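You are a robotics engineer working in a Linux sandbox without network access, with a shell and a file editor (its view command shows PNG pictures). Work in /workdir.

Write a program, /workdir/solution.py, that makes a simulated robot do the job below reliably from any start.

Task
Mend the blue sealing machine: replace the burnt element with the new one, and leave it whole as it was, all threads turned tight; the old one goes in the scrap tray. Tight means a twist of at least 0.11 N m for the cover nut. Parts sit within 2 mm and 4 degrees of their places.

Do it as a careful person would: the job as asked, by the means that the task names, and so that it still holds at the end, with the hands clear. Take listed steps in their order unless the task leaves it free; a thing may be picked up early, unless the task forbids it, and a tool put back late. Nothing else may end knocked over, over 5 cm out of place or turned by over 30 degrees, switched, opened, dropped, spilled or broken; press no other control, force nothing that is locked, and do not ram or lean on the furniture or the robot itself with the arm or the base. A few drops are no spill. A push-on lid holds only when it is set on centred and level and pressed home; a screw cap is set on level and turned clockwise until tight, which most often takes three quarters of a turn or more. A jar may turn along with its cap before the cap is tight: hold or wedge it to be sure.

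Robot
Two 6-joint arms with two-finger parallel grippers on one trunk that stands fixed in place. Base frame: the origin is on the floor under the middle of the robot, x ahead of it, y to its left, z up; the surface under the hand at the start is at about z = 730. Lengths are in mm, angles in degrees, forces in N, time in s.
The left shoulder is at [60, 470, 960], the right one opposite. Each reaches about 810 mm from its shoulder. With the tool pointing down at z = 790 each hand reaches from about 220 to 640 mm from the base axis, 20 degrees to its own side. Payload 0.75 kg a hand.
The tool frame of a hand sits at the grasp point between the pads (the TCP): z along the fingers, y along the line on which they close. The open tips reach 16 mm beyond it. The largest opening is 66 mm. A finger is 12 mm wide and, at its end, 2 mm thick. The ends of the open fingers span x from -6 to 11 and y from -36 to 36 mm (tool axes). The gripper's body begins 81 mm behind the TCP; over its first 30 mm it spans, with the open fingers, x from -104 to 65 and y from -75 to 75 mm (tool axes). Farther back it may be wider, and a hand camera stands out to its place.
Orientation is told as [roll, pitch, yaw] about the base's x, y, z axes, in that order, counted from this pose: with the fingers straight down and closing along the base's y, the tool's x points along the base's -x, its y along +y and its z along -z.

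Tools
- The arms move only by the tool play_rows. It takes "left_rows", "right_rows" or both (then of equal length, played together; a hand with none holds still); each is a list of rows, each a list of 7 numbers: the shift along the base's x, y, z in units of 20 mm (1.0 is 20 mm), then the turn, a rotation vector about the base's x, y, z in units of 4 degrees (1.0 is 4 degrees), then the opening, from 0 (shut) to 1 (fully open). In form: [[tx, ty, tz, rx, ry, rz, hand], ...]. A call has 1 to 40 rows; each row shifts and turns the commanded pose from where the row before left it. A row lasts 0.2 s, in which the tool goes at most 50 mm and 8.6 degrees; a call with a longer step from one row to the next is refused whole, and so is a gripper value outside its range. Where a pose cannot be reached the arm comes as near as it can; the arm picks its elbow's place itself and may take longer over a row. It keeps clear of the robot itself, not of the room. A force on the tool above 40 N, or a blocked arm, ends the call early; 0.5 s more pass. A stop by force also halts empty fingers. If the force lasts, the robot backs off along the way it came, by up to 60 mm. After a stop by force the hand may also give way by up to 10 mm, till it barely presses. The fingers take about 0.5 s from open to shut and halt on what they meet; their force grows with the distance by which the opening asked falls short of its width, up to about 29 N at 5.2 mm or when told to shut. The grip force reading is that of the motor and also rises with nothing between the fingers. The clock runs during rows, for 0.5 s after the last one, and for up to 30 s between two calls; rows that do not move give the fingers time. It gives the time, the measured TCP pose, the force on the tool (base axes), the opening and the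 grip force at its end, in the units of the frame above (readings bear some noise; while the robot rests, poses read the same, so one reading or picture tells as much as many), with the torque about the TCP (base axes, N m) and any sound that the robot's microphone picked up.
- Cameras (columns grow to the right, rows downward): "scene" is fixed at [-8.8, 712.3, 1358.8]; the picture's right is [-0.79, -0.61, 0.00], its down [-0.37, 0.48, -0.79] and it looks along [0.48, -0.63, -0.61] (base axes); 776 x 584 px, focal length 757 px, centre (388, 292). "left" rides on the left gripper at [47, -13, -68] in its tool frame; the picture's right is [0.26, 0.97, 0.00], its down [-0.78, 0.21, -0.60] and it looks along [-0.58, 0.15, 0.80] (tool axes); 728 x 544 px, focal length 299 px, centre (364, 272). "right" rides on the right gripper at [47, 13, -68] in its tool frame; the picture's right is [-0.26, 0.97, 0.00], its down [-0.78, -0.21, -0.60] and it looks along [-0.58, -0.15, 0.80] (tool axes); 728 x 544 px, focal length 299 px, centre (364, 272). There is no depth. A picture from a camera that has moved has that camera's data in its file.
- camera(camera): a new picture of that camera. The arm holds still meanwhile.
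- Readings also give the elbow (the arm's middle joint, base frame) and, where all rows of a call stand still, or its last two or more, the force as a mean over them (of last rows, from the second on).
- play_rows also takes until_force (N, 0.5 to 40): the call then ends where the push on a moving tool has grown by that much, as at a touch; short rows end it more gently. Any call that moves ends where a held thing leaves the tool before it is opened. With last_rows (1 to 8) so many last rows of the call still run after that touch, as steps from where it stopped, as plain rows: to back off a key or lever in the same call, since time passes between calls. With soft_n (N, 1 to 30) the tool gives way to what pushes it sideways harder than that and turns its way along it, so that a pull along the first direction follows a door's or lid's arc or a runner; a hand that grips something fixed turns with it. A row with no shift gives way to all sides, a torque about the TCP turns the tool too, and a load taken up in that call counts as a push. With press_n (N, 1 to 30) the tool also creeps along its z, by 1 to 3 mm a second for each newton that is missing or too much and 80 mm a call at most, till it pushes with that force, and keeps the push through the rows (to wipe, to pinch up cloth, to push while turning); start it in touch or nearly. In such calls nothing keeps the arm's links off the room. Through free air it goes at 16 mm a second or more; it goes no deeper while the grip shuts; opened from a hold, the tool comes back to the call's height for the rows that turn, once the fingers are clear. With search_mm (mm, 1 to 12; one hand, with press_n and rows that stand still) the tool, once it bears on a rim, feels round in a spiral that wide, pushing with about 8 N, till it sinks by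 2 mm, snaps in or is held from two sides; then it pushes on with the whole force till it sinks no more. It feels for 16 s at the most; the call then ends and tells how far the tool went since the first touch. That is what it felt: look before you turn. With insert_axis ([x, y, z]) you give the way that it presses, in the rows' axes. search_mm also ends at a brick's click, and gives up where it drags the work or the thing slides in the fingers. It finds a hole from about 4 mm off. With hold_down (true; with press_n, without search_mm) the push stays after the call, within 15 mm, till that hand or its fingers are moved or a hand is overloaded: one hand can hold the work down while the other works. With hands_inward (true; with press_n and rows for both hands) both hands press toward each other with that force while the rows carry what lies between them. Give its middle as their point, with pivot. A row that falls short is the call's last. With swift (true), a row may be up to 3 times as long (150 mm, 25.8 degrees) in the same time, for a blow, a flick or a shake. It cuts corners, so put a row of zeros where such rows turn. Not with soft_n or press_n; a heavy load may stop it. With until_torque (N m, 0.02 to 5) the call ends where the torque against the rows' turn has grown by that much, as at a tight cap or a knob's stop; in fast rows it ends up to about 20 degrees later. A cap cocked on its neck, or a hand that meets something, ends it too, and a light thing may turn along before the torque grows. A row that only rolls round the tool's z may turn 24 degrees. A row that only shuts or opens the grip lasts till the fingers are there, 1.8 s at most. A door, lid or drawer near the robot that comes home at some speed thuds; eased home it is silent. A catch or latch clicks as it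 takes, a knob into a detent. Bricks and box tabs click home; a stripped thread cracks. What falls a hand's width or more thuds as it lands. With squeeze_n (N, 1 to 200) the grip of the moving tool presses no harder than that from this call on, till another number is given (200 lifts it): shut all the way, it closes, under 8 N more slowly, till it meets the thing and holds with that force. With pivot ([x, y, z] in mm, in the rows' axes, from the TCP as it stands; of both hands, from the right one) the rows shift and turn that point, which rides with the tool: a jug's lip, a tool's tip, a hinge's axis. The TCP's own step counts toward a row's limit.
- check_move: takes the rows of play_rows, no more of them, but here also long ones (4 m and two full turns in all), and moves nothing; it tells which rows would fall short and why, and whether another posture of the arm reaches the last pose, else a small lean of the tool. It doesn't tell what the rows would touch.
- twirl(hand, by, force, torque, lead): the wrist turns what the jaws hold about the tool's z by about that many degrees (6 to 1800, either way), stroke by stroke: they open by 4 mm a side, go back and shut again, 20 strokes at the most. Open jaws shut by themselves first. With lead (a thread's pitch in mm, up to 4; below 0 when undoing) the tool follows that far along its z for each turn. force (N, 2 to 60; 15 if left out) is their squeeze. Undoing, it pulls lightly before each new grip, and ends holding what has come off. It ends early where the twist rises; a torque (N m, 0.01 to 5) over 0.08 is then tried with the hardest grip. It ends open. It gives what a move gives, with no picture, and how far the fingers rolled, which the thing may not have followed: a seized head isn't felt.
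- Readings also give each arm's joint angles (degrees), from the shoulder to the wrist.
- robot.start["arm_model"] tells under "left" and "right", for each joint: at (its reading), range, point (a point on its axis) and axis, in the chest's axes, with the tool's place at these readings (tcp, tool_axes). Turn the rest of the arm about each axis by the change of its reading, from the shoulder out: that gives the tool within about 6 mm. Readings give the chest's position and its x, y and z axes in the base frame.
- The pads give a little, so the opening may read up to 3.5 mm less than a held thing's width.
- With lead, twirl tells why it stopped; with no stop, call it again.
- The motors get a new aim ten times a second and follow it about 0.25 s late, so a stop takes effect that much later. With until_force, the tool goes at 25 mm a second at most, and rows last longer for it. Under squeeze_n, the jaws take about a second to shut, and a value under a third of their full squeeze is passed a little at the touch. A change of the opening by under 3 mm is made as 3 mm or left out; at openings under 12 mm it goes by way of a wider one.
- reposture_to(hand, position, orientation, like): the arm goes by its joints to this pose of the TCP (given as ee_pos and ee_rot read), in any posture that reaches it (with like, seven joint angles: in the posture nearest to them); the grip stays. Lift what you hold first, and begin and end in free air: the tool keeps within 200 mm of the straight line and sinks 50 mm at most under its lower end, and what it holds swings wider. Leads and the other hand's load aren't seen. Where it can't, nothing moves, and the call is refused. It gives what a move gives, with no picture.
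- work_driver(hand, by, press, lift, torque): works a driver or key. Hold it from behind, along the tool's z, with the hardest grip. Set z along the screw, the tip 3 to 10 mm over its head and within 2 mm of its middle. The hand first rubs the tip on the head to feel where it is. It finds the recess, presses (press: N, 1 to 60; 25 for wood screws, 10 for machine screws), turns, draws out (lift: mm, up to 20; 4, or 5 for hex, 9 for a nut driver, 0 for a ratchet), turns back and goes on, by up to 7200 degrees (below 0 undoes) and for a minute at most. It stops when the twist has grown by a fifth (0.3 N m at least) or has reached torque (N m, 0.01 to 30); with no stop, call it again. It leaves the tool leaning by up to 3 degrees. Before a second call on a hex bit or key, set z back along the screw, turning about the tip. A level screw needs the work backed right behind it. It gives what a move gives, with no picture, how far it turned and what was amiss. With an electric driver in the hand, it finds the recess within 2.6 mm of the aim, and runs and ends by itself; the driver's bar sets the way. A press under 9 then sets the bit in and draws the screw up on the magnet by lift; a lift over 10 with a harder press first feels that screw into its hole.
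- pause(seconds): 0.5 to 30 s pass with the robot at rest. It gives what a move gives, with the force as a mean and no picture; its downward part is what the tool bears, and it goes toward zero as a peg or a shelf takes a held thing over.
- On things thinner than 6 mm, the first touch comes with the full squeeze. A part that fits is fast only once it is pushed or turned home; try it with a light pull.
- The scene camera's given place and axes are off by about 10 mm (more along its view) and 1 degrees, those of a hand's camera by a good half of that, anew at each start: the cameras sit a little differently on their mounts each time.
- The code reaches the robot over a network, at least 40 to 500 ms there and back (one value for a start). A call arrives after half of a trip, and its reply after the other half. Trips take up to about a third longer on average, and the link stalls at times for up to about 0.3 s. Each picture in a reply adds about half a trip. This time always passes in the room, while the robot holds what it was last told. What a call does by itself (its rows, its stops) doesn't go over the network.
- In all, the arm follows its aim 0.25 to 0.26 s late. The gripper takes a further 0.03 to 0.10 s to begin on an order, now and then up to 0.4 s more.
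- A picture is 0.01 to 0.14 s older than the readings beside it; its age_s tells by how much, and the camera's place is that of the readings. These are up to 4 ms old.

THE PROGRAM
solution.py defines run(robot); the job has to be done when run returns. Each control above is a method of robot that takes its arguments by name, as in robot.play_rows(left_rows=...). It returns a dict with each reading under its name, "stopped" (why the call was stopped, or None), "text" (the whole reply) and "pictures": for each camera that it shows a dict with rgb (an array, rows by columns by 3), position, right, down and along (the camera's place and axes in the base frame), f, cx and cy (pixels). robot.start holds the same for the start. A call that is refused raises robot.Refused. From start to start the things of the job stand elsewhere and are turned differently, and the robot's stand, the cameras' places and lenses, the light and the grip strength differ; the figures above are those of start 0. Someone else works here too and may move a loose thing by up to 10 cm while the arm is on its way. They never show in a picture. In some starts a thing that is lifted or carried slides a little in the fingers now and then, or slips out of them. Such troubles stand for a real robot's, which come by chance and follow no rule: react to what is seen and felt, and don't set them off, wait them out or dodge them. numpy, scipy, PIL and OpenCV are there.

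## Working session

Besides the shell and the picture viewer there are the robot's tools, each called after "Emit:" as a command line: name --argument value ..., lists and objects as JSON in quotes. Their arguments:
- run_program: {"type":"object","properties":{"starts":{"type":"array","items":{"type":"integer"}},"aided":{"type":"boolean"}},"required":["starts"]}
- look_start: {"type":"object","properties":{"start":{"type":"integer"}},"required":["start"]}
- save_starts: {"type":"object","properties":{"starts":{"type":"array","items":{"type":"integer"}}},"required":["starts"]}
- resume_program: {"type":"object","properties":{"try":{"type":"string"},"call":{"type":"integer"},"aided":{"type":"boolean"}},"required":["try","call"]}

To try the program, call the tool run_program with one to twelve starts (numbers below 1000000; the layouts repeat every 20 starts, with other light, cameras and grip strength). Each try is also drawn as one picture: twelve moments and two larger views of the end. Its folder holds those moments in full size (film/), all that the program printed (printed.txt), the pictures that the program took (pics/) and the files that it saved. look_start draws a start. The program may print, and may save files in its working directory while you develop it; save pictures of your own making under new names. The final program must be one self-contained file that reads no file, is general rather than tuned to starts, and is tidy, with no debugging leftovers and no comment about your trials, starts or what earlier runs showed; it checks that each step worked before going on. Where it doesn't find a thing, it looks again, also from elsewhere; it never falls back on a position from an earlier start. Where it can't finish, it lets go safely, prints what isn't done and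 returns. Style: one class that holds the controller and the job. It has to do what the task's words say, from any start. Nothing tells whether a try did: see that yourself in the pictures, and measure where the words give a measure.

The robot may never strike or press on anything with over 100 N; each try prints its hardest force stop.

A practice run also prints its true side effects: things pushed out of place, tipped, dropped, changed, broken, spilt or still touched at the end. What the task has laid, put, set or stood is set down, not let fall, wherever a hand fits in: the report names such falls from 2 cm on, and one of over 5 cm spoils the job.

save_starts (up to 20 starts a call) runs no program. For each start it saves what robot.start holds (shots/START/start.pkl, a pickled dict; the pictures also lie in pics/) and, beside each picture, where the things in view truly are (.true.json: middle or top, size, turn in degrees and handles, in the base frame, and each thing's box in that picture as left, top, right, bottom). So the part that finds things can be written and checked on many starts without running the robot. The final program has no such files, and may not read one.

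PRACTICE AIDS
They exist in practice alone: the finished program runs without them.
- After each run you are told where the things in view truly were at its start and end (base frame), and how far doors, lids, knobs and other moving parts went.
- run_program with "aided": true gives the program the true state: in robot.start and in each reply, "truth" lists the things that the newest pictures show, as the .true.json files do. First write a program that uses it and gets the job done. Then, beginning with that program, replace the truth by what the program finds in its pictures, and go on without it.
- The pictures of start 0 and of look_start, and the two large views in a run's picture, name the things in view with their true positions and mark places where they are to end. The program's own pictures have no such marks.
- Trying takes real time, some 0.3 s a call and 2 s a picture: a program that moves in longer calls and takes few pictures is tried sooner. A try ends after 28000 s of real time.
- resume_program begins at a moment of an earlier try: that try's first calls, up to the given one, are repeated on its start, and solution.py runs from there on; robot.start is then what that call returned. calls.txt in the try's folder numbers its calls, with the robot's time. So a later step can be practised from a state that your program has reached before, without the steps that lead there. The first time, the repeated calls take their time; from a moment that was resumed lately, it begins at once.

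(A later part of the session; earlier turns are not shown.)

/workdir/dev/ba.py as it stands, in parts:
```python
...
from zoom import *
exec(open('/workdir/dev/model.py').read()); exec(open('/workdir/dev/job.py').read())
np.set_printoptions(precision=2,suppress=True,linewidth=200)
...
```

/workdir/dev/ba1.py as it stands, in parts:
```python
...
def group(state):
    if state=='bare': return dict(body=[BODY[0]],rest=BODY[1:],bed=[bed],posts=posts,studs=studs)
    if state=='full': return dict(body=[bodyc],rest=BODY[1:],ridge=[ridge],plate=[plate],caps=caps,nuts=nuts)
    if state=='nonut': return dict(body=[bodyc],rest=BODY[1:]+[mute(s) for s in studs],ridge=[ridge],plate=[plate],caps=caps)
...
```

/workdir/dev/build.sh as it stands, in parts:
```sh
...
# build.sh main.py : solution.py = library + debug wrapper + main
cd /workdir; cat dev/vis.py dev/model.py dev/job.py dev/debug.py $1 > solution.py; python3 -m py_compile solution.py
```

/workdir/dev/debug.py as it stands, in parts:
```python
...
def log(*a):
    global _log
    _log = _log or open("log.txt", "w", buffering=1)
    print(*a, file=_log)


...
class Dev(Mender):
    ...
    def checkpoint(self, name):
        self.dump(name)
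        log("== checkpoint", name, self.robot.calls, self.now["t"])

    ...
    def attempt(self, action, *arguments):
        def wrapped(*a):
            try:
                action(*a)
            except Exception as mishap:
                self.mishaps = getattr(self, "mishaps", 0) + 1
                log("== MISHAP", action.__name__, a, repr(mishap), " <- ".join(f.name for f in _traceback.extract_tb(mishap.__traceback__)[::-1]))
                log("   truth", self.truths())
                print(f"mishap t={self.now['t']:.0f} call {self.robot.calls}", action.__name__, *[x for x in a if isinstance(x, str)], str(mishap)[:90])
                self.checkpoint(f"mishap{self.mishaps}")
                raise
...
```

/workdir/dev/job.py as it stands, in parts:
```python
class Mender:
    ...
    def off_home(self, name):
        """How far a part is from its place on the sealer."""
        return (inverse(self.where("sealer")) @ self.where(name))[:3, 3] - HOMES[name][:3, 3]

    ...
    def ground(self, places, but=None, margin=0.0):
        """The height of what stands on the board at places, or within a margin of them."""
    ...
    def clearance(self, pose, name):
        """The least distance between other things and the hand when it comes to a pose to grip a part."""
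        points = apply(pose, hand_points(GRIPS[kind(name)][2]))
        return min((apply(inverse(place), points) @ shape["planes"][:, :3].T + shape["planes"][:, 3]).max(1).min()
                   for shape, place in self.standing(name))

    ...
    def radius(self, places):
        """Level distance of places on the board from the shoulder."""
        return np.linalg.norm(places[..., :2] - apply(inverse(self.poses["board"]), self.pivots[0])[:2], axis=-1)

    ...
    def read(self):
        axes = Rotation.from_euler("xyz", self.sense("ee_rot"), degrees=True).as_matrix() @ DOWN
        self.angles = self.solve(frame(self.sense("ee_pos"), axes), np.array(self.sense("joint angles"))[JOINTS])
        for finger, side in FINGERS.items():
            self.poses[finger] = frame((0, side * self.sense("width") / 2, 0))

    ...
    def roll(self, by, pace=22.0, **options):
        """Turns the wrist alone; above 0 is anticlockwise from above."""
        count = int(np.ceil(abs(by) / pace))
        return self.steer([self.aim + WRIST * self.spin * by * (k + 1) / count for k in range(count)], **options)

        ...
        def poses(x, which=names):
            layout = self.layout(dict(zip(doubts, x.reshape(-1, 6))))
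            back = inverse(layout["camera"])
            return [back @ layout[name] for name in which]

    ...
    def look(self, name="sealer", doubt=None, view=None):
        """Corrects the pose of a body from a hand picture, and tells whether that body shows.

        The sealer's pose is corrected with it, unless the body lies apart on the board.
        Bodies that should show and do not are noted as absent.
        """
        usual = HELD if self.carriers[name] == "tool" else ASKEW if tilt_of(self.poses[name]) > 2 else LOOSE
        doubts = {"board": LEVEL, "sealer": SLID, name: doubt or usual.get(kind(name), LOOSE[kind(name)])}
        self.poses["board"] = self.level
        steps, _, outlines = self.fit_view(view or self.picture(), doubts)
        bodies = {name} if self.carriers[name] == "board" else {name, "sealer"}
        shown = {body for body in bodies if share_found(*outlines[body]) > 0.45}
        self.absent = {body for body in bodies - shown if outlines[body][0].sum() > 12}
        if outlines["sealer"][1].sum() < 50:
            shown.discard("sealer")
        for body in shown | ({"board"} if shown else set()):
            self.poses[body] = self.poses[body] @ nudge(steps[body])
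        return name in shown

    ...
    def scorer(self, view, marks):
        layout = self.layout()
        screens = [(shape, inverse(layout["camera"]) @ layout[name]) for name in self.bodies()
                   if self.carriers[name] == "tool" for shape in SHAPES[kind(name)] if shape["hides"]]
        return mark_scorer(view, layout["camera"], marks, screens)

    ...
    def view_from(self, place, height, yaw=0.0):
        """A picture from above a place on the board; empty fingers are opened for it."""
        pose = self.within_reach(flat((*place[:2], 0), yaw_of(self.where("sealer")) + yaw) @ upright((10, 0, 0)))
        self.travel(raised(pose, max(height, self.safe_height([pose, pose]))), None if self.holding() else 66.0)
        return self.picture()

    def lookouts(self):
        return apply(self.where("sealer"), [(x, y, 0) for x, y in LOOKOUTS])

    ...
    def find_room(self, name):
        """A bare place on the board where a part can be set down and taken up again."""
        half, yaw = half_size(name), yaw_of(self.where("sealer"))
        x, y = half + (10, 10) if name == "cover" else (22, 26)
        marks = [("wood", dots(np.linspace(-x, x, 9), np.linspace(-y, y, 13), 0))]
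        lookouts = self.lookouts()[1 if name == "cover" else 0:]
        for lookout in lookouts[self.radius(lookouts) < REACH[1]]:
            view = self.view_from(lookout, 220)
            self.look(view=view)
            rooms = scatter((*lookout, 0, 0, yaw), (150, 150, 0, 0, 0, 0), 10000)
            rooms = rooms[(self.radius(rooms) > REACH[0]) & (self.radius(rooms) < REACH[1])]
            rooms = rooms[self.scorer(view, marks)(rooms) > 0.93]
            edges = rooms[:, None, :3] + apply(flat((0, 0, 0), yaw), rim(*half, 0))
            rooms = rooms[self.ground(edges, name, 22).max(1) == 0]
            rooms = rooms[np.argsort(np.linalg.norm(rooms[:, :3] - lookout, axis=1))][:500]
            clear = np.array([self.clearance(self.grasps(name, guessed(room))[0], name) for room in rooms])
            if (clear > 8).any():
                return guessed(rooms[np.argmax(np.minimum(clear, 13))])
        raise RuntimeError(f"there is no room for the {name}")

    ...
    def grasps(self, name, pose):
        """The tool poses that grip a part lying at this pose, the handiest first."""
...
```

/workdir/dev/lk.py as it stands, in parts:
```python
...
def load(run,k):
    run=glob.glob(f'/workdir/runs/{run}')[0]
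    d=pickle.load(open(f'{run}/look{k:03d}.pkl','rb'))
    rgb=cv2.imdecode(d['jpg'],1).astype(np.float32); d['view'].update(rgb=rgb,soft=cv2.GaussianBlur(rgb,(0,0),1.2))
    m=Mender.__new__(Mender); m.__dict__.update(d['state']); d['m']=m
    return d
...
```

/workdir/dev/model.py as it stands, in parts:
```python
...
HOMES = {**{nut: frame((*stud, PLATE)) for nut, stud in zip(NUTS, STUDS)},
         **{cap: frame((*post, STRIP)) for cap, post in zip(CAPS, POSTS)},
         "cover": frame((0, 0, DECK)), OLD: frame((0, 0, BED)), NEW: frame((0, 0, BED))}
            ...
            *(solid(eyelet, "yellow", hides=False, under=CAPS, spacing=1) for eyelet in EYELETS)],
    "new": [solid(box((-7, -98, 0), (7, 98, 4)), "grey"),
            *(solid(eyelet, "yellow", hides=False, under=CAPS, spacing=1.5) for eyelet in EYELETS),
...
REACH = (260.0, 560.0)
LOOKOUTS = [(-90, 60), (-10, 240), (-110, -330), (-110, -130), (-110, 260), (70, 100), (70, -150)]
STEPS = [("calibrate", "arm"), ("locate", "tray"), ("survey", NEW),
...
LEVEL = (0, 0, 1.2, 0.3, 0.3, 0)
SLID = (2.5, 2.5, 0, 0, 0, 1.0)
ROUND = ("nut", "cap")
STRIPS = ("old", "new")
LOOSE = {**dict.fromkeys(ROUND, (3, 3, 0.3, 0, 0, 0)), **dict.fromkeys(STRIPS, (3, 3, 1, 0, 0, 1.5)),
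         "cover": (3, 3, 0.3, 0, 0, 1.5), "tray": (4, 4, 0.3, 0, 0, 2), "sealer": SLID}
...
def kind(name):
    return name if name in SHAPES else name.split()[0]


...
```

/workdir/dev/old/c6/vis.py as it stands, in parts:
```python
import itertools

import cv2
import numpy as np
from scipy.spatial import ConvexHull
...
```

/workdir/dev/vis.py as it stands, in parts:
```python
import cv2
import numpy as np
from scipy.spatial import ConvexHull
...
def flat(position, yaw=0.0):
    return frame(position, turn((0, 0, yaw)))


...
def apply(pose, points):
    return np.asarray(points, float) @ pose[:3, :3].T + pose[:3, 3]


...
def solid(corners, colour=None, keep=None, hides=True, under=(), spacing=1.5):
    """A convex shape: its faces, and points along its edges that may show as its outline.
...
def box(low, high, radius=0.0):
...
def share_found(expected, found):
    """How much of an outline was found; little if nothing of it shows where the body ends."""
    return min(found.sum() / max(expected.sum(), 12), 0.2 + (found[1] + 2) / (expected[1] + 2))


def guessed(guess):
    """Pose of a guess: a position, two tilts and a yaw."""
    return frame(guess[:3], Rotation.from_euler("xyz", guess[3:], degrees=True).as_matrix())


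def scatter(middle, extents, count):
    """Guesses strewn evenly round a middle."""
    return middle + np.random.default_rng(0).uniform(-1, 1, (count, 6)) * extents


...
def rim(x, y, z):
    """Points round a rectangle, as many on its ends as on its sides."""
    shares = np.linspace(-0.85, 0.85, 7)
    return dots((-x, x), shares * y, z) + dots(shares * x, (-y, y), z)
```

View /tmp/a.png

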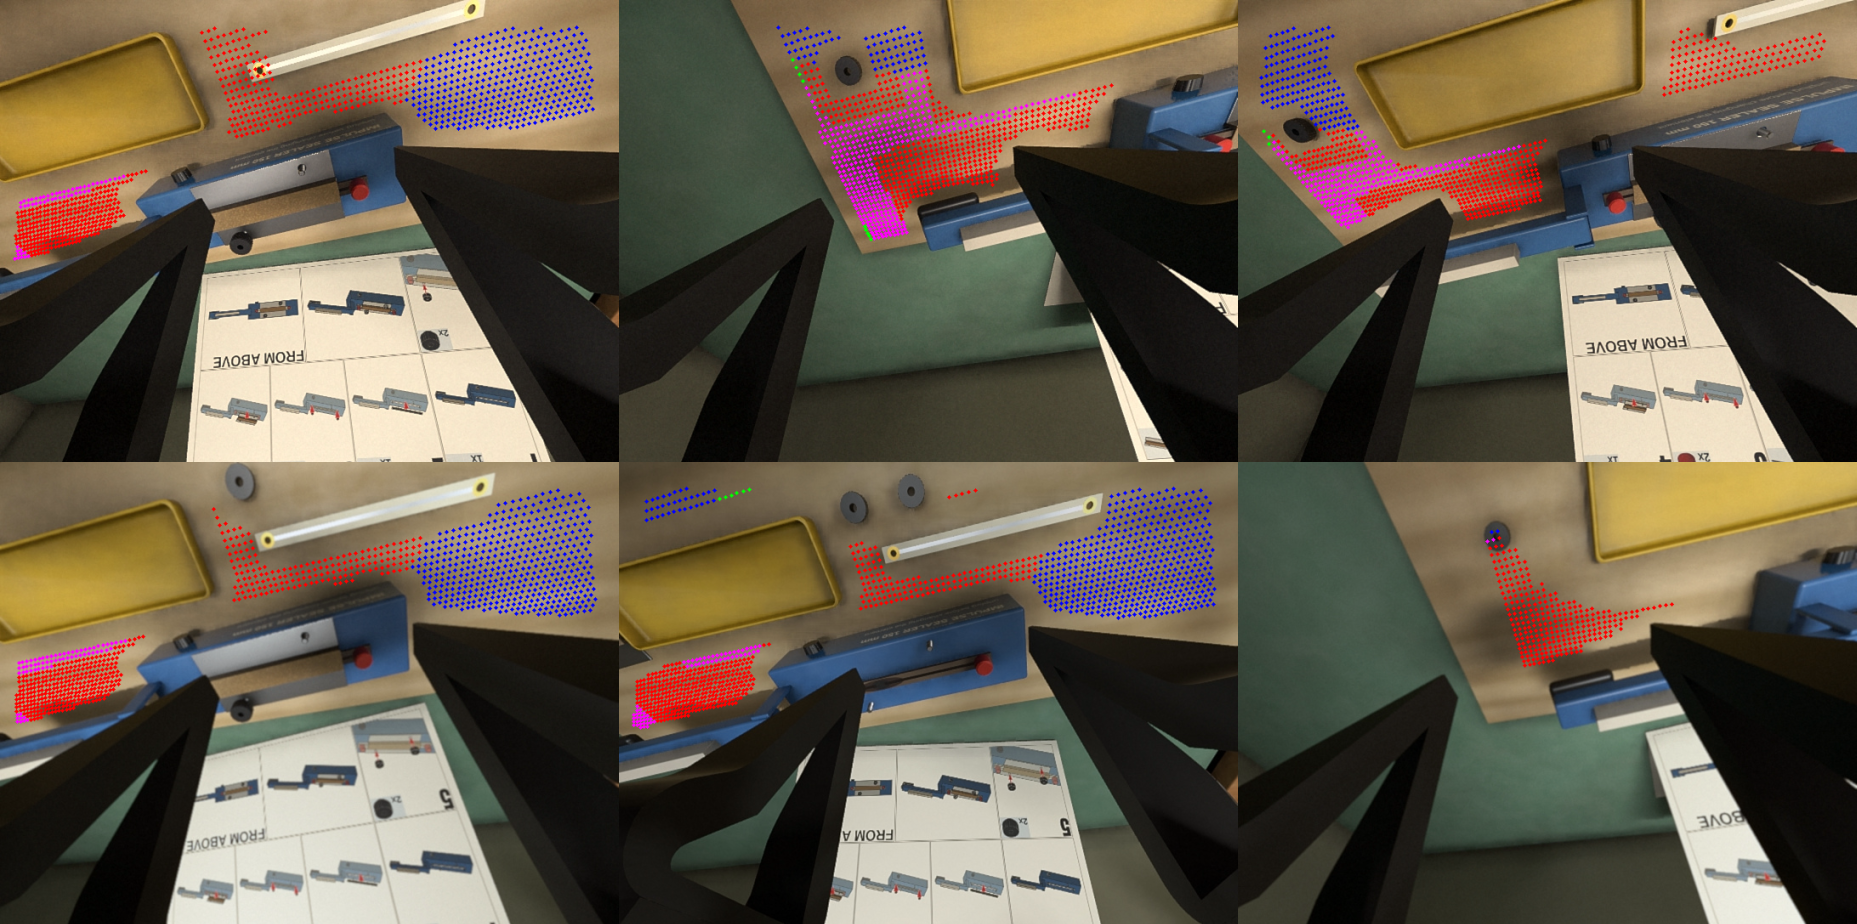

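```bash
cd /workdir; python3 - <<'E'
j=open('dev/job.py').read(); m=open('dev/model.py').read()
def rep(s,a,b):
    assert s.count(a)==1,(a,s.count(a)); return s.replace(a,b)
a=j.index('        lookouts = self.lookouts()[1 if name'); b=j.index('        raise RuntimeError(f"there is no room')
j=j[:a]+'''        lookouts = np.roll(self.lookouts(), -1 if name == "cover" else 0, axis=0)
        for margin, lookout in itertools.product((22, 9), lookouts[self.radius(lookouts) < REACH[1]]):
            view = self.view_from(lookout, 220)
            self.look(view=view)
            rooms = scatter((*lookout, 0, 0, yaw), (170, 170, 0, 0, 0, 0), 12000)
            rooms = rooms[(self.radius(rooms) > REACH[0]) & (self.radius(rooms) < REACH[1])]
            rooms = rooms[self.scorer(view, marks)(rooms) > 0.93]
            edges = rooms[:, None, :3] + apply(flat((0, 0, 0), yaw), rim(*half, 0))
            rooms = rooms[self.ground(edges, name, margin).max(1) == 0]
            rooms = rooms[np.argsort(np.linalg.norm(rooms[:, :3] - lookout, axis=1))][:600]
            clear = np.array([self.clearance(self.grasps(name, guessed(room))[0], name) for room in rooms])
            if (clear > margin / 3).any():
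                return guessed(rooms[np.argmax(np.minimum(clear, 13))])
'''+j[b:]
j=rep(j,'''        doubts = {"board": LEVEL, "sealer": SLID, name: doubt or usual.get(kind(name), LOOSE[kind(name)])}
''','''        loose = {"cover": PLAY} if self.carriers.get("cover") == "sealer" and name != "cover" else {}
        doubts = {"board": LEVEL, "sealer": SLID, **loose, name: doubt or usual.get(kind(name), LOOSE[kind(name)])}
''')
j=rep(j,'''        for body in shown | ({"board"} if shown else set()):
''','''        for body in shown.union(["board"] if shown else [], loose if "sealer" in shown else []):
''')
m=rep(m,'''LOOKOUTS = [(-90, 60), (-10, 240), (-110, -330), (-110, -130),''','''LOOKOUTS = [(-165, 40), (-10, 240), (-110, -330), (-90, 60), (-110, -130),''')
m=rep(m,'''SLID = (2.5, 2.5, 0, 0, 0, 1.0)
''','''SLID = (2.5, 2.5, 0, 0, 0, 1.0)
PLAY = (0.6, 0.6, 0, 0, 0, 0.3)
''')
m=rep(m,'''    "new": [solid(box((-7, -98, 0), (7, 98, 4)), "grey"),''','''    "new": [solid(box((-7, -98, 0), (7, 98, 4)), "grey", under=("cover",)),''')
open('dev/job.py','w').write(j); open('dev/model.py','w').write(m)
v=open('dev/vis.py').read()
v=rep(v,"import cv2\n","import itertools\n\nimport cv2\n")
open('dev/vis.py','w').write(v)
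E
sed -n 292,316p dev/job.py
cat > /tmp/t10.py <<'E'
exec(open('/workdir/dev/lk.py').read().split("if __name__")[0])
import time
# replay the looks of a run from the cover check on, carrying the cover's offset along
run=sys.argv[1]; cover=None
for k in range(int(sys.argv[2]),int(sys.argv[3])+1):
    d=load(run,k); m=d['m']
    if 'doubts' not in d: continue
    name=list(d['doubts'])[-1]
    if cover is not None: m.poses['cover']=cover
    fv=m.fit_view; res={}
    def f(view,doubts,*a,**kw):
        r=fv(view,doubts,*a,**kw); res['r']=r; return r
    m.fit_view=f; t=time.time()
    m.look(name,d['doubts'][name],d['view'])
    steps,_,o=res['r']; cover=m.poses['cover']
    print(k,' '.join(f"{n}:{share_found(*o[n]):.2f}/{o[n][0].sum():.0f}" for n in steps),'bz',round(steps['board'][2],2),'cover',m.off_home('cover')[:2],name, m.off_home(name) if name in HOMES and m.carriers[name]=='sealer' else '',round(time.time()-t,2))
E
python3 /tmp/t10.py 041_start57 111 141
```

```text
    def fit_view(self, view, doubts, covariance=None, reaches=(6, 4, 3)):
        """Steps for the doubted poses that fit a hand picture, their covariance, and the outlines expected and found."""
        names = self.bodies()
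        owners = [self.owner(name, doubts) for name in names]
        bodies = [self.shapes(name, owner) for name, owner in zip(names, owners)]

        def poses(x, which=names):
            layout = self.layout(dict(zip(doubts, x.reshape(-1, 6))))
            back = inverse(layout["camera"])
            return [back @ layout[name] for name in which]

        start = np.zeros((len(doubts), 6))
        for index, name in enumerate(doubts):
            if name in names:
                placed = poses(start)
                scene = [(shape, pose) for body, pose in zip(bodies, placed) for shape in body]
                own = [(shape, pose) for body, pose, owner in zip(bodies, placed, owners) if owner == name
                       for shape in body if shape["colour"]]
                start[index] = best_step(view, own, scene, placed[names.index(name)], doubts[name])
        if covariance is None:
            covariance = np.diag(np.maximum(np.ravel(list(doubts.values())), 1e-3) ** 2)
        x, covariance, expected, found = fit(view, bodies, poses, start.ravel(), covariance, reaches)
        return dict(zip(doubts, x.reshape(-1, 6))), covariance, dict(zip(doubts, zip(expected, found)))

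111 board:0.92/203 sealer:0.90/151 cover:1.00/63 nut 1:0.98/52 bz 0.16 cover [-0.84  0.54] nut 1  0.11
112 board:0.86/141 sealer:0.79/68 cover:0.62/36 nut 1:0.93/73 bz 0.35 cover [-0.84  0.54] nut 1  0.09
113 board:0.79/119 sealer:0.69/45 cover:0.51/29 nut 1:0.85/74 bz 0.1 cover [-0.84  0.54] nut 1  0.09
114 board:0.82/88 sealer:0.89/11 cover:0.89/11 nut 1:0.80/77 bz 0.53 cover [-0.84  0.54] nut 1  0.06
115 board:0.80/86 sealer:0.80/86 cover:0.99/43 nut 1:0.52/62 bz 0.47 cover [-1.02  0.45] nut 1  0.09
116 board:0.80/168 sealer:0.80/168 cover:1.00/42 nut 1:0.83/77 bz 0.22 cover [-0.98  0.63] nut 1 [-0.   -0.13  6.71] 0.09
117 board:0.80/161 sealer:0.80/161 cover:1.00/38 nut 1:0.84/77 bz 0.03 cover [-0.67  0.6 ] nut 1 [-0.   -0.3   6.12] 0.09
118 board:0.78/162 sealer:0.78/162 cover:1.00/38 nut 1:0.80/77 bz 0.14 cover [-0.66  0.64] nut 1 [-0.   -0.26  5.13] 0.09
119 board:0.78/163 sealer:0.78/163 cover:0.97/39 nut 1:0.81/77 bz 0.12 cover [-0.69  0.73] nut 1 [-0.   -0.26  4.17] 0.08
120 board:0.75/162 sealer:0.75/162 cover:1.00/38 nut 1:0.74/77 bz 0.45 cover [0.31 0.66] nut 1 [-0.   -0.16  2.96] 0.09
121 board:0.75/161 sealer:0.75/161 cover:0.99/38 nut 1:0.75/76 bz 0.2 cover [0.6  0.78] nut 1 [-0.   -0.23  2.15] 0.09
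122 board:0.79/160 sealer:0.79/160 cover:1.00/38 nut 1:0.82/76 bz 0.52 cover [0.59 0.67] nut 1 [ 0.   -0.14  1.19] 0.09
123 board:0.95/415 sealer:0.95/415 cover:1.00/128 nut 1:0.88/70 bz -0.4 cover [0.6  0.39] nut 1 [-0.06 -0.26  0.39] 0.13
124 board:0.94/176 sealer:0.93/124 cover:0.98/33 nut 2:0.97/51 bz 0.01 cover [0.6  0.39] nut 2  0.12
125 board:0.90/178 sealer:0.89/106 cover:0.00/0 nut 2:0.91/73 bz -0.17 cover [0.6  0.39] nut 2  0.09
126 board:0.82/169 sealer:0.76/95 cover:0.00/0 nut 2:0.90/74 bz 0.45 cover [0.6  0.39] nut 2  0.09
127 board:0.76/126 sealer:0.73/49 cover:0.00/0 nut 2:0.77/77 bz 0.83 cover [0.6  0.39] nut 2  0.07
128 board:0.92/323 sealer:0.92/323 cover:1.00/199 nut 2:0.83/62 bz -0.69 cover [0.72 0.97] nut 2  0.12
129 board:0.90/286 sealer:0.90/286 cover:1.00/171 nut 2:0.90/76 bz -0.92 cover [1.05 1.11] nut 2 [-0.   -0.06  6.91] 0.11
130 board:0.93/306 sealer:0.93/306 cover:1.00/174 nut 2:0.96/77 bz -0.76 cover [0.68 0.85] nut 2 [-0.   -0.3   5.55] 0.11
131 board:0.93/302 sealer:0.93/302 cover:1.00/172 nut 2:0.94/77 bz -0.74 cover [0.65 0.86] nut 2 [-0.   -0.3   4.64] 0.11
132 board:0.92/294 sealer:0.92/294 cover:1.00/174 nut 2:0.94/77 bz -0.98 cover [0.72 1.03] nut 2 [-0.   -0.07  4.01] 0.1
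133 board:0.93/471 sealer:0.93/471 cover:1.00/128 bz -0.6 cover [0.55 0.66] sealer  0.15
134 board:0.92/392 sealer:0.92/392 cover:1.00/197 nut 2:0.90/73 bz -0.75 cover [0.74 0.97] nut 2 [-0.   -0.14  3.94] 0.12
135 board:0.90/278 sealer:0.90/278 cover:1.00/165 nut 2:0.94/75 bz -1.01 cover [0.89 1.63] nut 2 [0.   0.38 3.26] 0.1
136 board:0.94/457 sealer:0.94/457 cover:1.00/127 bz -0.62 cover [0.53 0.65] sealer  0.15
137 board:0.91/390 sealer:0.91/390 cover:1.00/199 nut 2:0.88/73 bz -0.95 cover [0.73 0.99] nut 2 [-0.   -0.12  3.01] 0.11
139 board:0.93/490 sealer:0.93/431 cover:0.98/186 nut 2:0.90/59 bz -1.02 cover [0.73 0.99] nut 2  0.16
140 board:0.89/444 sealer:0.89/444 cover:1.00/127 bz -0.77 cover [0.59 0.53] sealer  0.15
141 board:0.91/390 sealer:0.91/390 cover:1.00/198 nut 2:0.88/73 bz -0.9 cover [0.73 0.98] nut 2 [-0.   -0.14  3.03] 0.12
```

```bash
cd /workdir; cat > dev/summ.py <<'E'
# summ.py RUNPREFIX : per-run digest of logs
import sys,glob,re
for f in sorted(glob.glob(f'/workdir/runs/{sys.argv[1]}_*/log.txt')):
    L=open(f).read().split('\n'); out=[]; last=0; wr=''; fmax=0; rises=[]
    for l in L:
        m=re.search(r'F=\[([^]]*)\]',l)
        if m:
            v=[float(x) for x in m.group(1).split(',')]; fmax=max(fmax,sum(x*x for x in v)**.5)
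        if l.startswith('   wrench'): wr+={'70':'u','-80':'T' if 'True' in l else 'w','-24':'s'}[l.split()[1]]
        if l.startswith('   rise'): rises.append(float(l.split()[1]))
        if 'stopped' in l and 'torque' not in l and l.startswith('   ['): out.append('STOP('+l[l.index(':')+2:][:22]+')')
        if 'heard' in l and not re.search('pop|snap',l): out.append(l.split('heard:')[1].strip()[:14])
        if l.startswith('== MISHAP'): out.append('!'+re.search(r"\(['\"](.*?)['\"]\)( |$)",l[l.index(')'):]).group(1)[:28] if re.search(r"\(['\"](.*?)['\"]\)( |$)",l[l.index(')'):]) else '!')
        if l.startswith('== checkpoint') and 'mishap' not in l:
            _,_,n,c,t=l.split(); c=int(c)
            s=f"{n.split('_')[0][0]}{n.split('_')[1][:3]}{n[-1] if n[-1].isdigit() else ''}:{c-last}"
            if wr: s+='/'+wr
            if rises: s+=f"/{len(rises)}r{rises[0]:.1f}>{rises[-1]:.1f}"
            if fmax>20: s+=f"/F{fmax:.0f}"
            out.append(s); last=c; wr=''; fmax=0; rises=[]
    print(f.split('/')[-2][4:],' '.join(out[3:]))
E
python3 dev/summ.py 041
```

```text
start51 pnut1:101/u/8r0.7>6.5 pnut2:124/u/8r-0.1>5.9 pcov:25 pcap1:26 pcap2:27 sold:29 fnew:26 fcap1:25 fcap2:27 fcov:26 tnut1:122/wwTss/7r6.1>-0.6 tnut2:164/wwwwwTss/7r5.5>0.5 isea:7
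start52 pnut1:106/u/8r0.2>6.5 pnut2:124/u/9r0.0>6.1 pcov:23 pcap1:27 pcap2:26 sold:28 fnew:26 fcap1:26 fcap2:27 fcov:28 tnut1:115/wwTss/7r6.0>0.8 tnut2:124/wwTss/7r5.7>0.3 isea:7
start53 pnut1:101/u/8r0.7>6.7 pnut2:116/u/9r-0.0>5.8 pcov:25 pcap1:24 pcap2:27/F26 sold:31 fnew:27 fcap1:28 fcap2:25 fcov:24 tnut1:119/wwTss/7r6.9>1.6 tnut2:138/wwTss/7r6.2>0.6 isea:7
start54 pnut1:106/u/8r0.4>6.7 pnut2:121/u/8r0.2>6.0 pcov:26 pcap1:26 pcap2:27 sold:32 fnew:27 fcap1:24 fcap2:28 fcov:27 tnut1:118/wwTss/7r6.2>0.9 tnut2:130/wwTss/7r5.7>0.7 isea:7
start55 pnut1:108/u/8r0.2>6.8 pnut2:115/u/8r-0.0>6.0 STOP(the held thing left th) !a part slipped out of the fi pcov:44 pcap1:24 pcap2:27 sold:30 fnew:24 fcap1:22 fcap2:27 fcov:30 tnut1:118/wwTss/7r6.4>1.1 tnut2:134/wwTss/7r5.4>0.3 isea:7
start56 pnut1:108/u/8r0.9>7.1 pnut2:128/u/9r0.1>5.5 pcov:24 pcap1:25 pcap2:27 sold:28 fnew:24 fcap1:24 fcap2:26 fcov:27 tnut1:114/wwTss/7r6.8>1.3 tnut2:127/wwTss/7r5.9>0.5 isea:7
start57 pnut1:104/u/8r0.7>6.5 pnut2:113/u/8r0.4>6.2 pcov:23 pcap1:24 pcap2:25 sold:29 fnew:24 fcap1:24 fcap2:27 fcov:29 tnut1:114/wwTss/7r7.3>0.2 !the nut 2 is not on its stud !the nut 2 is not on its stud !the nut 2 is not on its stud !the nut 2 is not on its stud !the nut 2 is not on its stud tnut2:241/wwwwwwwwwTss/6r4.6>1.1 isea:7
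start59 pnut1:116/u/8r0.6>6.7 pnut2:114/u/8r-0.1>6.2 pcov:25 pcap1:25 pcap2:23 sold:31 fnew:26 fcap1:23 fcap2:25 fcov:27 tnut1:124/wwTss/7r6.2>-0.9 tnut2:125/wwTss/7r4.7>-0.9 isea:7
start67 pnut1:123/u/8r0.5>6.3 !there is no room for the nut !there is no room for the nut pnut2:164/u/12r-0.1>6.0 !there is no room for the cov !there is no room for the cov !there is no room for the cov !there is no room for the cov !there is no room for the cov !there is no room for the cov
start68 pnut1:110/u/8r0.5>6.5 pnut2:116/u/8r-0.0>5.9 pcov:23 pcap1:26 !there is no room for the cap !there is no room for the cap !there is no room for the cap !there is no room for the cap !there is no room for the cap pcap2:76 sold:27 fnew:25 fcap1:24 fcap2:27 fcov:28 tnut1:127/wwTss/7r6.0>0.7 tnut2:123/wwTss/7r5.8>-0.0 isea:7
start70 pnut1:111/u/8r0.7>6.8 pnut2:113/u/8r-0.1>6.3 pcov:26 pcap1:27 pcap2:27 sold:31 fnew:38/F34 fcap1:28 fcap2:28 fcov:29 tnut1:127/wwTss/7r6.5>-0.6 tnut2:129/wwTss/7r4.4>-1.1 isea:7
start78 pnut1:109/u/8r0.7>6.5 pnut2:119/u/8r-0.1>5.8 !there is no room for the cov !there is no room for the cov !there is no room for the cov !there is no room for the cov !there is no room for the cov !there is no room for the cov
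```

```bash
cd /workdir; awk '/checkpoint scrap_old/{f=1} /checkpoint fit_new/{f=0} f' runs/041_start70/log.txt | cut -c1-190 | sed 's/ M=.*w=/ w=/; s/lag=.*//' | tail -36; awk '/checkpoint park_cap1/{f=1} /checkpoint park_cap2/{f=0} f' runs/041_start53/log.txt | cut -c1-190 | sed 's/ M=.*w=/ w=/; s/lag=.*//' | tail -17 | head -9
```

```text
look 85 [366] board:0.82/238[-0.1  -0.28  0.11] sealer:0.00/6[ 0.02  0.02 -0.  ] new element:0.84/232[-0.36 -0.15 -0.07  0.26]
      . [367] t=699.4 p=[-91.72 166.98  35.79] yaw=-95.2 tilt=[-0.03 -0.51] F=[0.4, 0.4, 2.8] w=25.9 g=0.1 
      . [368] t=700.6 p=[-94.02 166.83  34.79] yaw=-94.6 tilt=[-0.71 -0.49] F=[-0.2, 0.9, -4.6] w=25.9 g=0.1 
      . [369] t=701.9 p=[-89.35 167.53  40.1 ] yaw=-95.1 tilt=[-0.   -0.33] F=[0.5, 3.4, -4.5] w=25.9 g=0.0 
look 86 [370] board:0.78/238[-0.32 -0.65  0.06] sealer:0.00/0[0. 0. 0.] new element:0.78/238[-0.16  0.17 -0.22  0.04]
      . [371] t=703.5 p=[-88.08 168.3   30.64] yaw=-95.0 tilt=[ 0.17 -0.07] F=[-5.7, -11.1, 3.1] w=25.9 g=0.1 
      . [372] t=704.7 p=[-88.07 171.21  30.29] yaw=-95.0 tilt=[0.23 0.73] F=[0.4, 1.4, 2.2] w=25.9 g=0.0 
      . [373] t=706.0 p=[-89.4  167.06  26.41] yaw=-95.0 tilt=[ 0.05 -0.26] F=[3.1, 2.5, 3.5] w=25.9 g=0.0 
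look 87 [374] board:0.71/245[ 0.08 -0.89  0.1 ] sealer:0.00/0[0. 0. 0.] new element:0.71/245[-0.4  -0.13  0.06  0.17]
      . [375] t=707.8 p=[-90.05 166.62  25.89] yaw=-95.2 tilt=[ 0.09 -0.2 ] F=[-1.0, -4.7, 4.0] w=13.0 g=27.7 
      . [376] t=710.6 p=[-90.68 165.86  38.36] yaw=-95.2 tilt=[-0.11 -0.4 ] F=[1.1, 1.8, -5.1] w=13.0 g=27.9 
      . [377] t=715.3 p=[  0.15  46.55 102.02] yaw=-89.8 tilt=[ 0.42 -0.  ] F=[0.9, 1.9, 2.9] w=13.0 g=27.7 
look 88 [378] board:0.99/116[-0.39  0.1   0.01] sealer:0.99/116[ 0.24 -1.21 -0.12] new element:0.46/143[ 0.13 -0.06  2.18  1.94 -0.07 -0.44]
      . [379] t=716.9 p=[-0.55 46.35 84.98] yaw=-89.7 tilt=[-0.16 -2.06] F=[1.3, 0.9, 3.2] w=13.0 g=27.9 
      . [380] t=718.9 p=[-0.66 47.7  78.59] yaw=-89.7 tilt=[ 0.04 -1.94] F=[2.0, 1.9, 2.7] w=13.0 g=28.1 
      . [381] t=721.3 p=[-0.3  47.4  73.41] yaw=-89.7 tilt=[ 0.23 -2.23] F=[2.0, 2.2, 10.3] w=13.0 g=28.3 
      . [382] t=723.1 p=[-0.11 47.37 73.31] yaw=-89.5 tilt=[ 0.23 -1.94] F=[0.3, 0.4, 14.5] w=13.0 g=28.6 
      . [383] t=724.7 p=[ 0.76 48.19 73.3 ] yaw=-89.7 tilt=[ 0.23 -1.93] F=[-10.2, -9.9, 17.7] w=13.0 g=28.3 
      . [384] t=726.4 p=[ 1.19 48.44 73.19] yaw=-89.6 tilt=[ 0.13 -1.94] F=[-12.3, -10.3, 21.3] w=13.0 g=28.8 
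      . [385] t=728.0 p=[ 1.3  48.56 73.21] yaw=-89.6 tilt=[ 0.24 -2.14] F=[-14.8, -14.4, 24.2] w=13.0 g=28.4 
      . [386] t=729.6 p=[ 1.3  48.57 73.22] yaw=-89.6 tilt=[ 0.34 -2.13] F=[-12.9, -13.0, 28.8] w=13.0 g=28.0 
      . [387] t=730.8 p=[ 0.89 48.49 73.41] yaw=-89.6 tilt=[ 0.24 -2.13] F=[5.0, 5.5, 1.7] w=13.0 g=28.2 
      . [388] t=733.7 p=[-0.19 47.96 89.2 ] yaw=-89.7 tilt=[-0.04 -2.36] F=[0.0, -0.3, -6.2] w=13.0 g=27.3 
look 89 [389] board:1.00/106[-0.59  0.15 -0.01] sealer:1.00/106[-0.21  0.   -0.06] new element:0.53/135[-0.14 -0.28 -0.28 -0.8  -0.02  0.23]
      . [390] t=735.2 p=[-1.01 49.89 88.65] yaw=-89.4 tilt=[ 0.11 -1.01] F=[8.4, 10.0, -2.7] w=13.0 g=28.3 
      . [391] t=736.5 p=[ 0.19 47.51 87.11] yaw=-89.8 tilt=[ 0.51 -1.29] F=[3.0, 3.1, 1.9] w=13.0 g=27.9 
      . [392] t=738.7 p=[-0.34 47.52 81.57] yaw=-89.7 tilt=[ 0.3 -0.9] F=[0.5, 0.4, 2.8] w=13.0 g=28.1 
      . [393] t=740.1 p=[-0.62 47.54 79.25] yaw=-89.7 tilt=[ 0.01 -1.49] F=[-2.6, -3.5, 1.2] w=13.0 g=27.9 
      . [394] t=742.6 p=[-0.34 47.59 73.41] yaw=-90.0 tilt=[-0.2  -1.29] F=[0.9, 1.9, 9.6] w=13.0 g=28.0 
      . [395] t=744.0 p=[-0.53 47.7  73.91] yaw=-90.0 tilt=[-0.2  -1.29] F=[-5.3, -5.7, -1.0] w=13.0 g=27.9 
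      . [396] t=746.2 p=[-0.11 47.97 73.82] yaw=-90.0 tilt=[-0.1  -1.19] F=[1.9, 0.7, 0.0] w=25.9 g=0.0 
      . [397] t=748.0 p=[-1.09 47.23 94.21] yaw=-90.0 tilt=[-0.38 -1.32] F=[-0.1, -0.5, -5.4] w=25.9 g=0.0 
      . [398] t=749.7 p=[ -0.61  47.62 144.86] yaw=-90.0 tilt=[-0.33 -1.28] F=[-0.1, 0.3, -4.4] w=25.9 g=0.0 
      . [399] t=755.8 p=[ 10.73   3.61 148.69] yaw=0.3 tilt=[-0.52  0.62] F=[8.5, 8.2, -1.6] w=66.0 g=0.0 
look 90 [400] board:0.97/552[-0.22 -0.13  0.26] sealer:0.97/552[0.3  1.31 0.03] new element:0.98/267[-0.34  0.31 -0.06 -0.58 -0.04]
   truth new(419,-162,805;-85;0) cover(343,-545,746;-85;0) cap(352,-177,748;-85;0) cap(274,-604,748;4;0) nut(276,-110,748;133;0) nut(271,-158,748;139;0) old(310,-331,746;-90;0) sealer(415,-1
      . [306] t=619.1 p=[  0.94 -86.09  85.65] yaw=-90.1 tilt=[-0.01  0.25] F=[0.8, -0.3, 2.2] w=26.9 g=0.0 
      . [307] t=620.5 p=[ -0.67 -88.38  85.9 ] yaw=-89.8 tilt=[-0.03 -0.04] F=[-3.2, 4.3, 1.5] w=26.9 g=0.0 
look 72 [308] board:0.96/162[ 0.05  0.12 -0.06] sealer:0.96/162[ 0.06  0.4  -0.08]
      . [309] t=622.5 p=[ -0.04 -89.27  85.72] yaw=-89.6 tilt=[ 0.02 -0.15] F=[-1.5, 3.6, 2.3] w=14.9 g=31.6 
   [310] heard: pop
      . [310] t=623.9 p=[  0.16 -89.96  88.84] yaw=-89.6 tilt=[ 0.22 -0.35] F=[1.3, -2.9, -5.0] w=14.9 g=31.6 
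      . [311] t=626.9 p=[  1.18 -88.66 106.92] yaw=-89.6 tilt=[ 0.3  -0.47] F=[0.3, 0.0, -5.2] w=14.9 g=32.1 
      . [312] t=634.2 p=[-70.47 154.88  43.55] yaw=-0.3 tilt=[1.17 0.06] F=[1.5, -0.4, 2.6] w=14.6 g=31.7 
look 73 [313] board:0.00/0[-0.  0. -0.] sealer:0.00/0[0. 0. 0.] cap 2:0.73/29[0.13 0.11 0.  ]
```

```bash
cd /workdir; awk '/checkpoint park_cap1/{f=1} /checkpoint park_cap2/{f=0} f' runs/041_start53/log.txt | cut -c1-190 | sed 's/ M=.*w=/ w=/; s/lag=.*//' | tail -9; for r in runs/041_* runs/035_*; do awk '/checkpoint scrap_old/{f=1} /checkpoint fit_new/{f=0} f' $r/log.txt | grep -E "^look.*new element:[^ ]*\[ ?[-0-9. ]+\]" | awk -v r=$r 'gsub(/ +/," ") && NF>=14 {print r, $2, substr($0, index($0,"new element"))}' | sed -n '5p'; done
```

```text
look 73 [313] board:0.00/0[-0.  0. -0.] sealer:0.00/0[0. 0. 0.] cap 2:0.73/29[0.13 0.11 0.  ]
      . [314] t=636.2 p=[-76.89 155.61  22.89] yaw=-0.2 tilt=[-0.01  0.02] F=[0.8, -2.3, 3.3] w=14.6 g=31.7 
      . [315] t=637.6 p=[-74.9  155.21  24.91] yaw=-0.4 tilt=[ 0.29 -0.09] F=[-0.8, 0.2, -5.5] w=14.6 g=32.1 
      . [316] t=639.6 p=[-74.82 155.42  18.9 ] yaw=0.1 tilt=[0.09 0.22] F=[-9.6, 6.0, 23.5] w=14.6 g=32.0 
      . [317] t=640.9 p=[-74.91 155.32  18.89] yaw=0.1 tilt=[-0.01  0.22] F=[-3.8, 0.6, 4.2] w=14.6 g=32.4 
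      . [318] t=643.4 p=[-74.26 154.88  18.84] yaw=0.1 tilt=[ 0.29 -0.07] F=[0.9, -2.3, 0.3] w=26.6 g=0.1 
      . [319] t=645.3 p=[-74.04 155.12  41.59] yaw=0.1 tilt=[0.14 0.12] F=[-0.5, 1.1, -5.6] w=26.6 g=0.0 
look 74 [320] board:0.99/42[0.54 0.05 0.06] sealer:0.00/0[0. 0. 0.] cap 2:0.99/42[0.27 0.08 0.03]
   truth new(265,300,756;-90;0) cover(370,430,746;-89;0) cap(308,299,748;-89;0) cap(304,347,748;-26;0) nut(306,253,748;148;0) nut(307,193,748;-44;0) old(379,191,805;-90;0) sealer(375,192,794
runs/041_start51 87 new element:0.90/140[-0.03 0.11 0.4 1.86 -0.02 -0.25]
runs/041_start52 88 new element:0.88/133[ 0.57 0.01 1.74 0.89 -0.03 0.11]
runs/041_start53 88 new element:0.76/137[ 0.26 -0.22 0.94 0.93 -0.01 -0.12]
runs/041_start54 87 new element:0.84/132[ 0.07 -0.74 0.52 1.99 -0.04 -0.3 ]
runs/041_start55 95 new element:0.86/136[ 0.7 0.49 1.56 0.64 -0.01 0.42]
runs/041_start56 90 new element:0.72/128[ 0.18 -0.18 1. 0.97 -0.02 0.08]
runs/041_start57 90 new element:0.78/124[ 0.14 0.04 0.58 0.49 -0.02 0.14]
runs/041_start59 87 new element:0.78/141[-0.14 0.37 1.4 0.68 -0.02 0.06]
runs/041_start68 107 new element:0.84/197[-0.21 0.14 0.96 0.42 -0.02 -0.24]
runs/041_start70 88 new element:0.46/143[ 0.13 -0.06 2.18 1.94 -0.07 -0.44]
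runs/035_start40 87 new element:0.85/141[ 0.38 -0.01 0.86 0.4 -0.02 0.25]
runs/035_start41 88 new element:0.84/142[0.48 0.37 1.04 0.53 0. 0.18]
runs/035_start42 88 new element:0.80/136[ 0.93 0.26 1.37 0.29 -0.04 0.33]
runs/035_start43 88 new element:0.84/135[ 0.36 -1.01 0.99 0.71 -0.05 -0.01]
runs/035_start44 87 new element:0.81/229[ 0.71 -0.55 0.85 0.22 0.07 0.8 ]
runs/035_start45 88 new element:0.89/174[-0.18 0.22 0.74 0.61 0.03 -0.27]
runs/035_start46 88 new element:0.85/138[-0.09 -0.31 0.56 0.89 0.01 -0.37]
runs/035_start47 88 new element:0.78/149[ 0.23 -0.04 0.71 1.63 -0.06 0.06]
runs/035_start48 87 new element:0.79/157[-0.03 -0.13 0.59 0.51 0.02 0.17]
runs/035_start49 87 new element:0.91/149[-0.19 -0.39 0.31 0.97 -0.06 -0.24]
runs/035_start58 87 new element:0.88/163[ 0.12 -0.72 0.79 2.02 0.09 0.09]
```

```bash
cd /workdir; python3 dev/lk.py 1 2 041_start70:88,89
```

```text
(no output)
```

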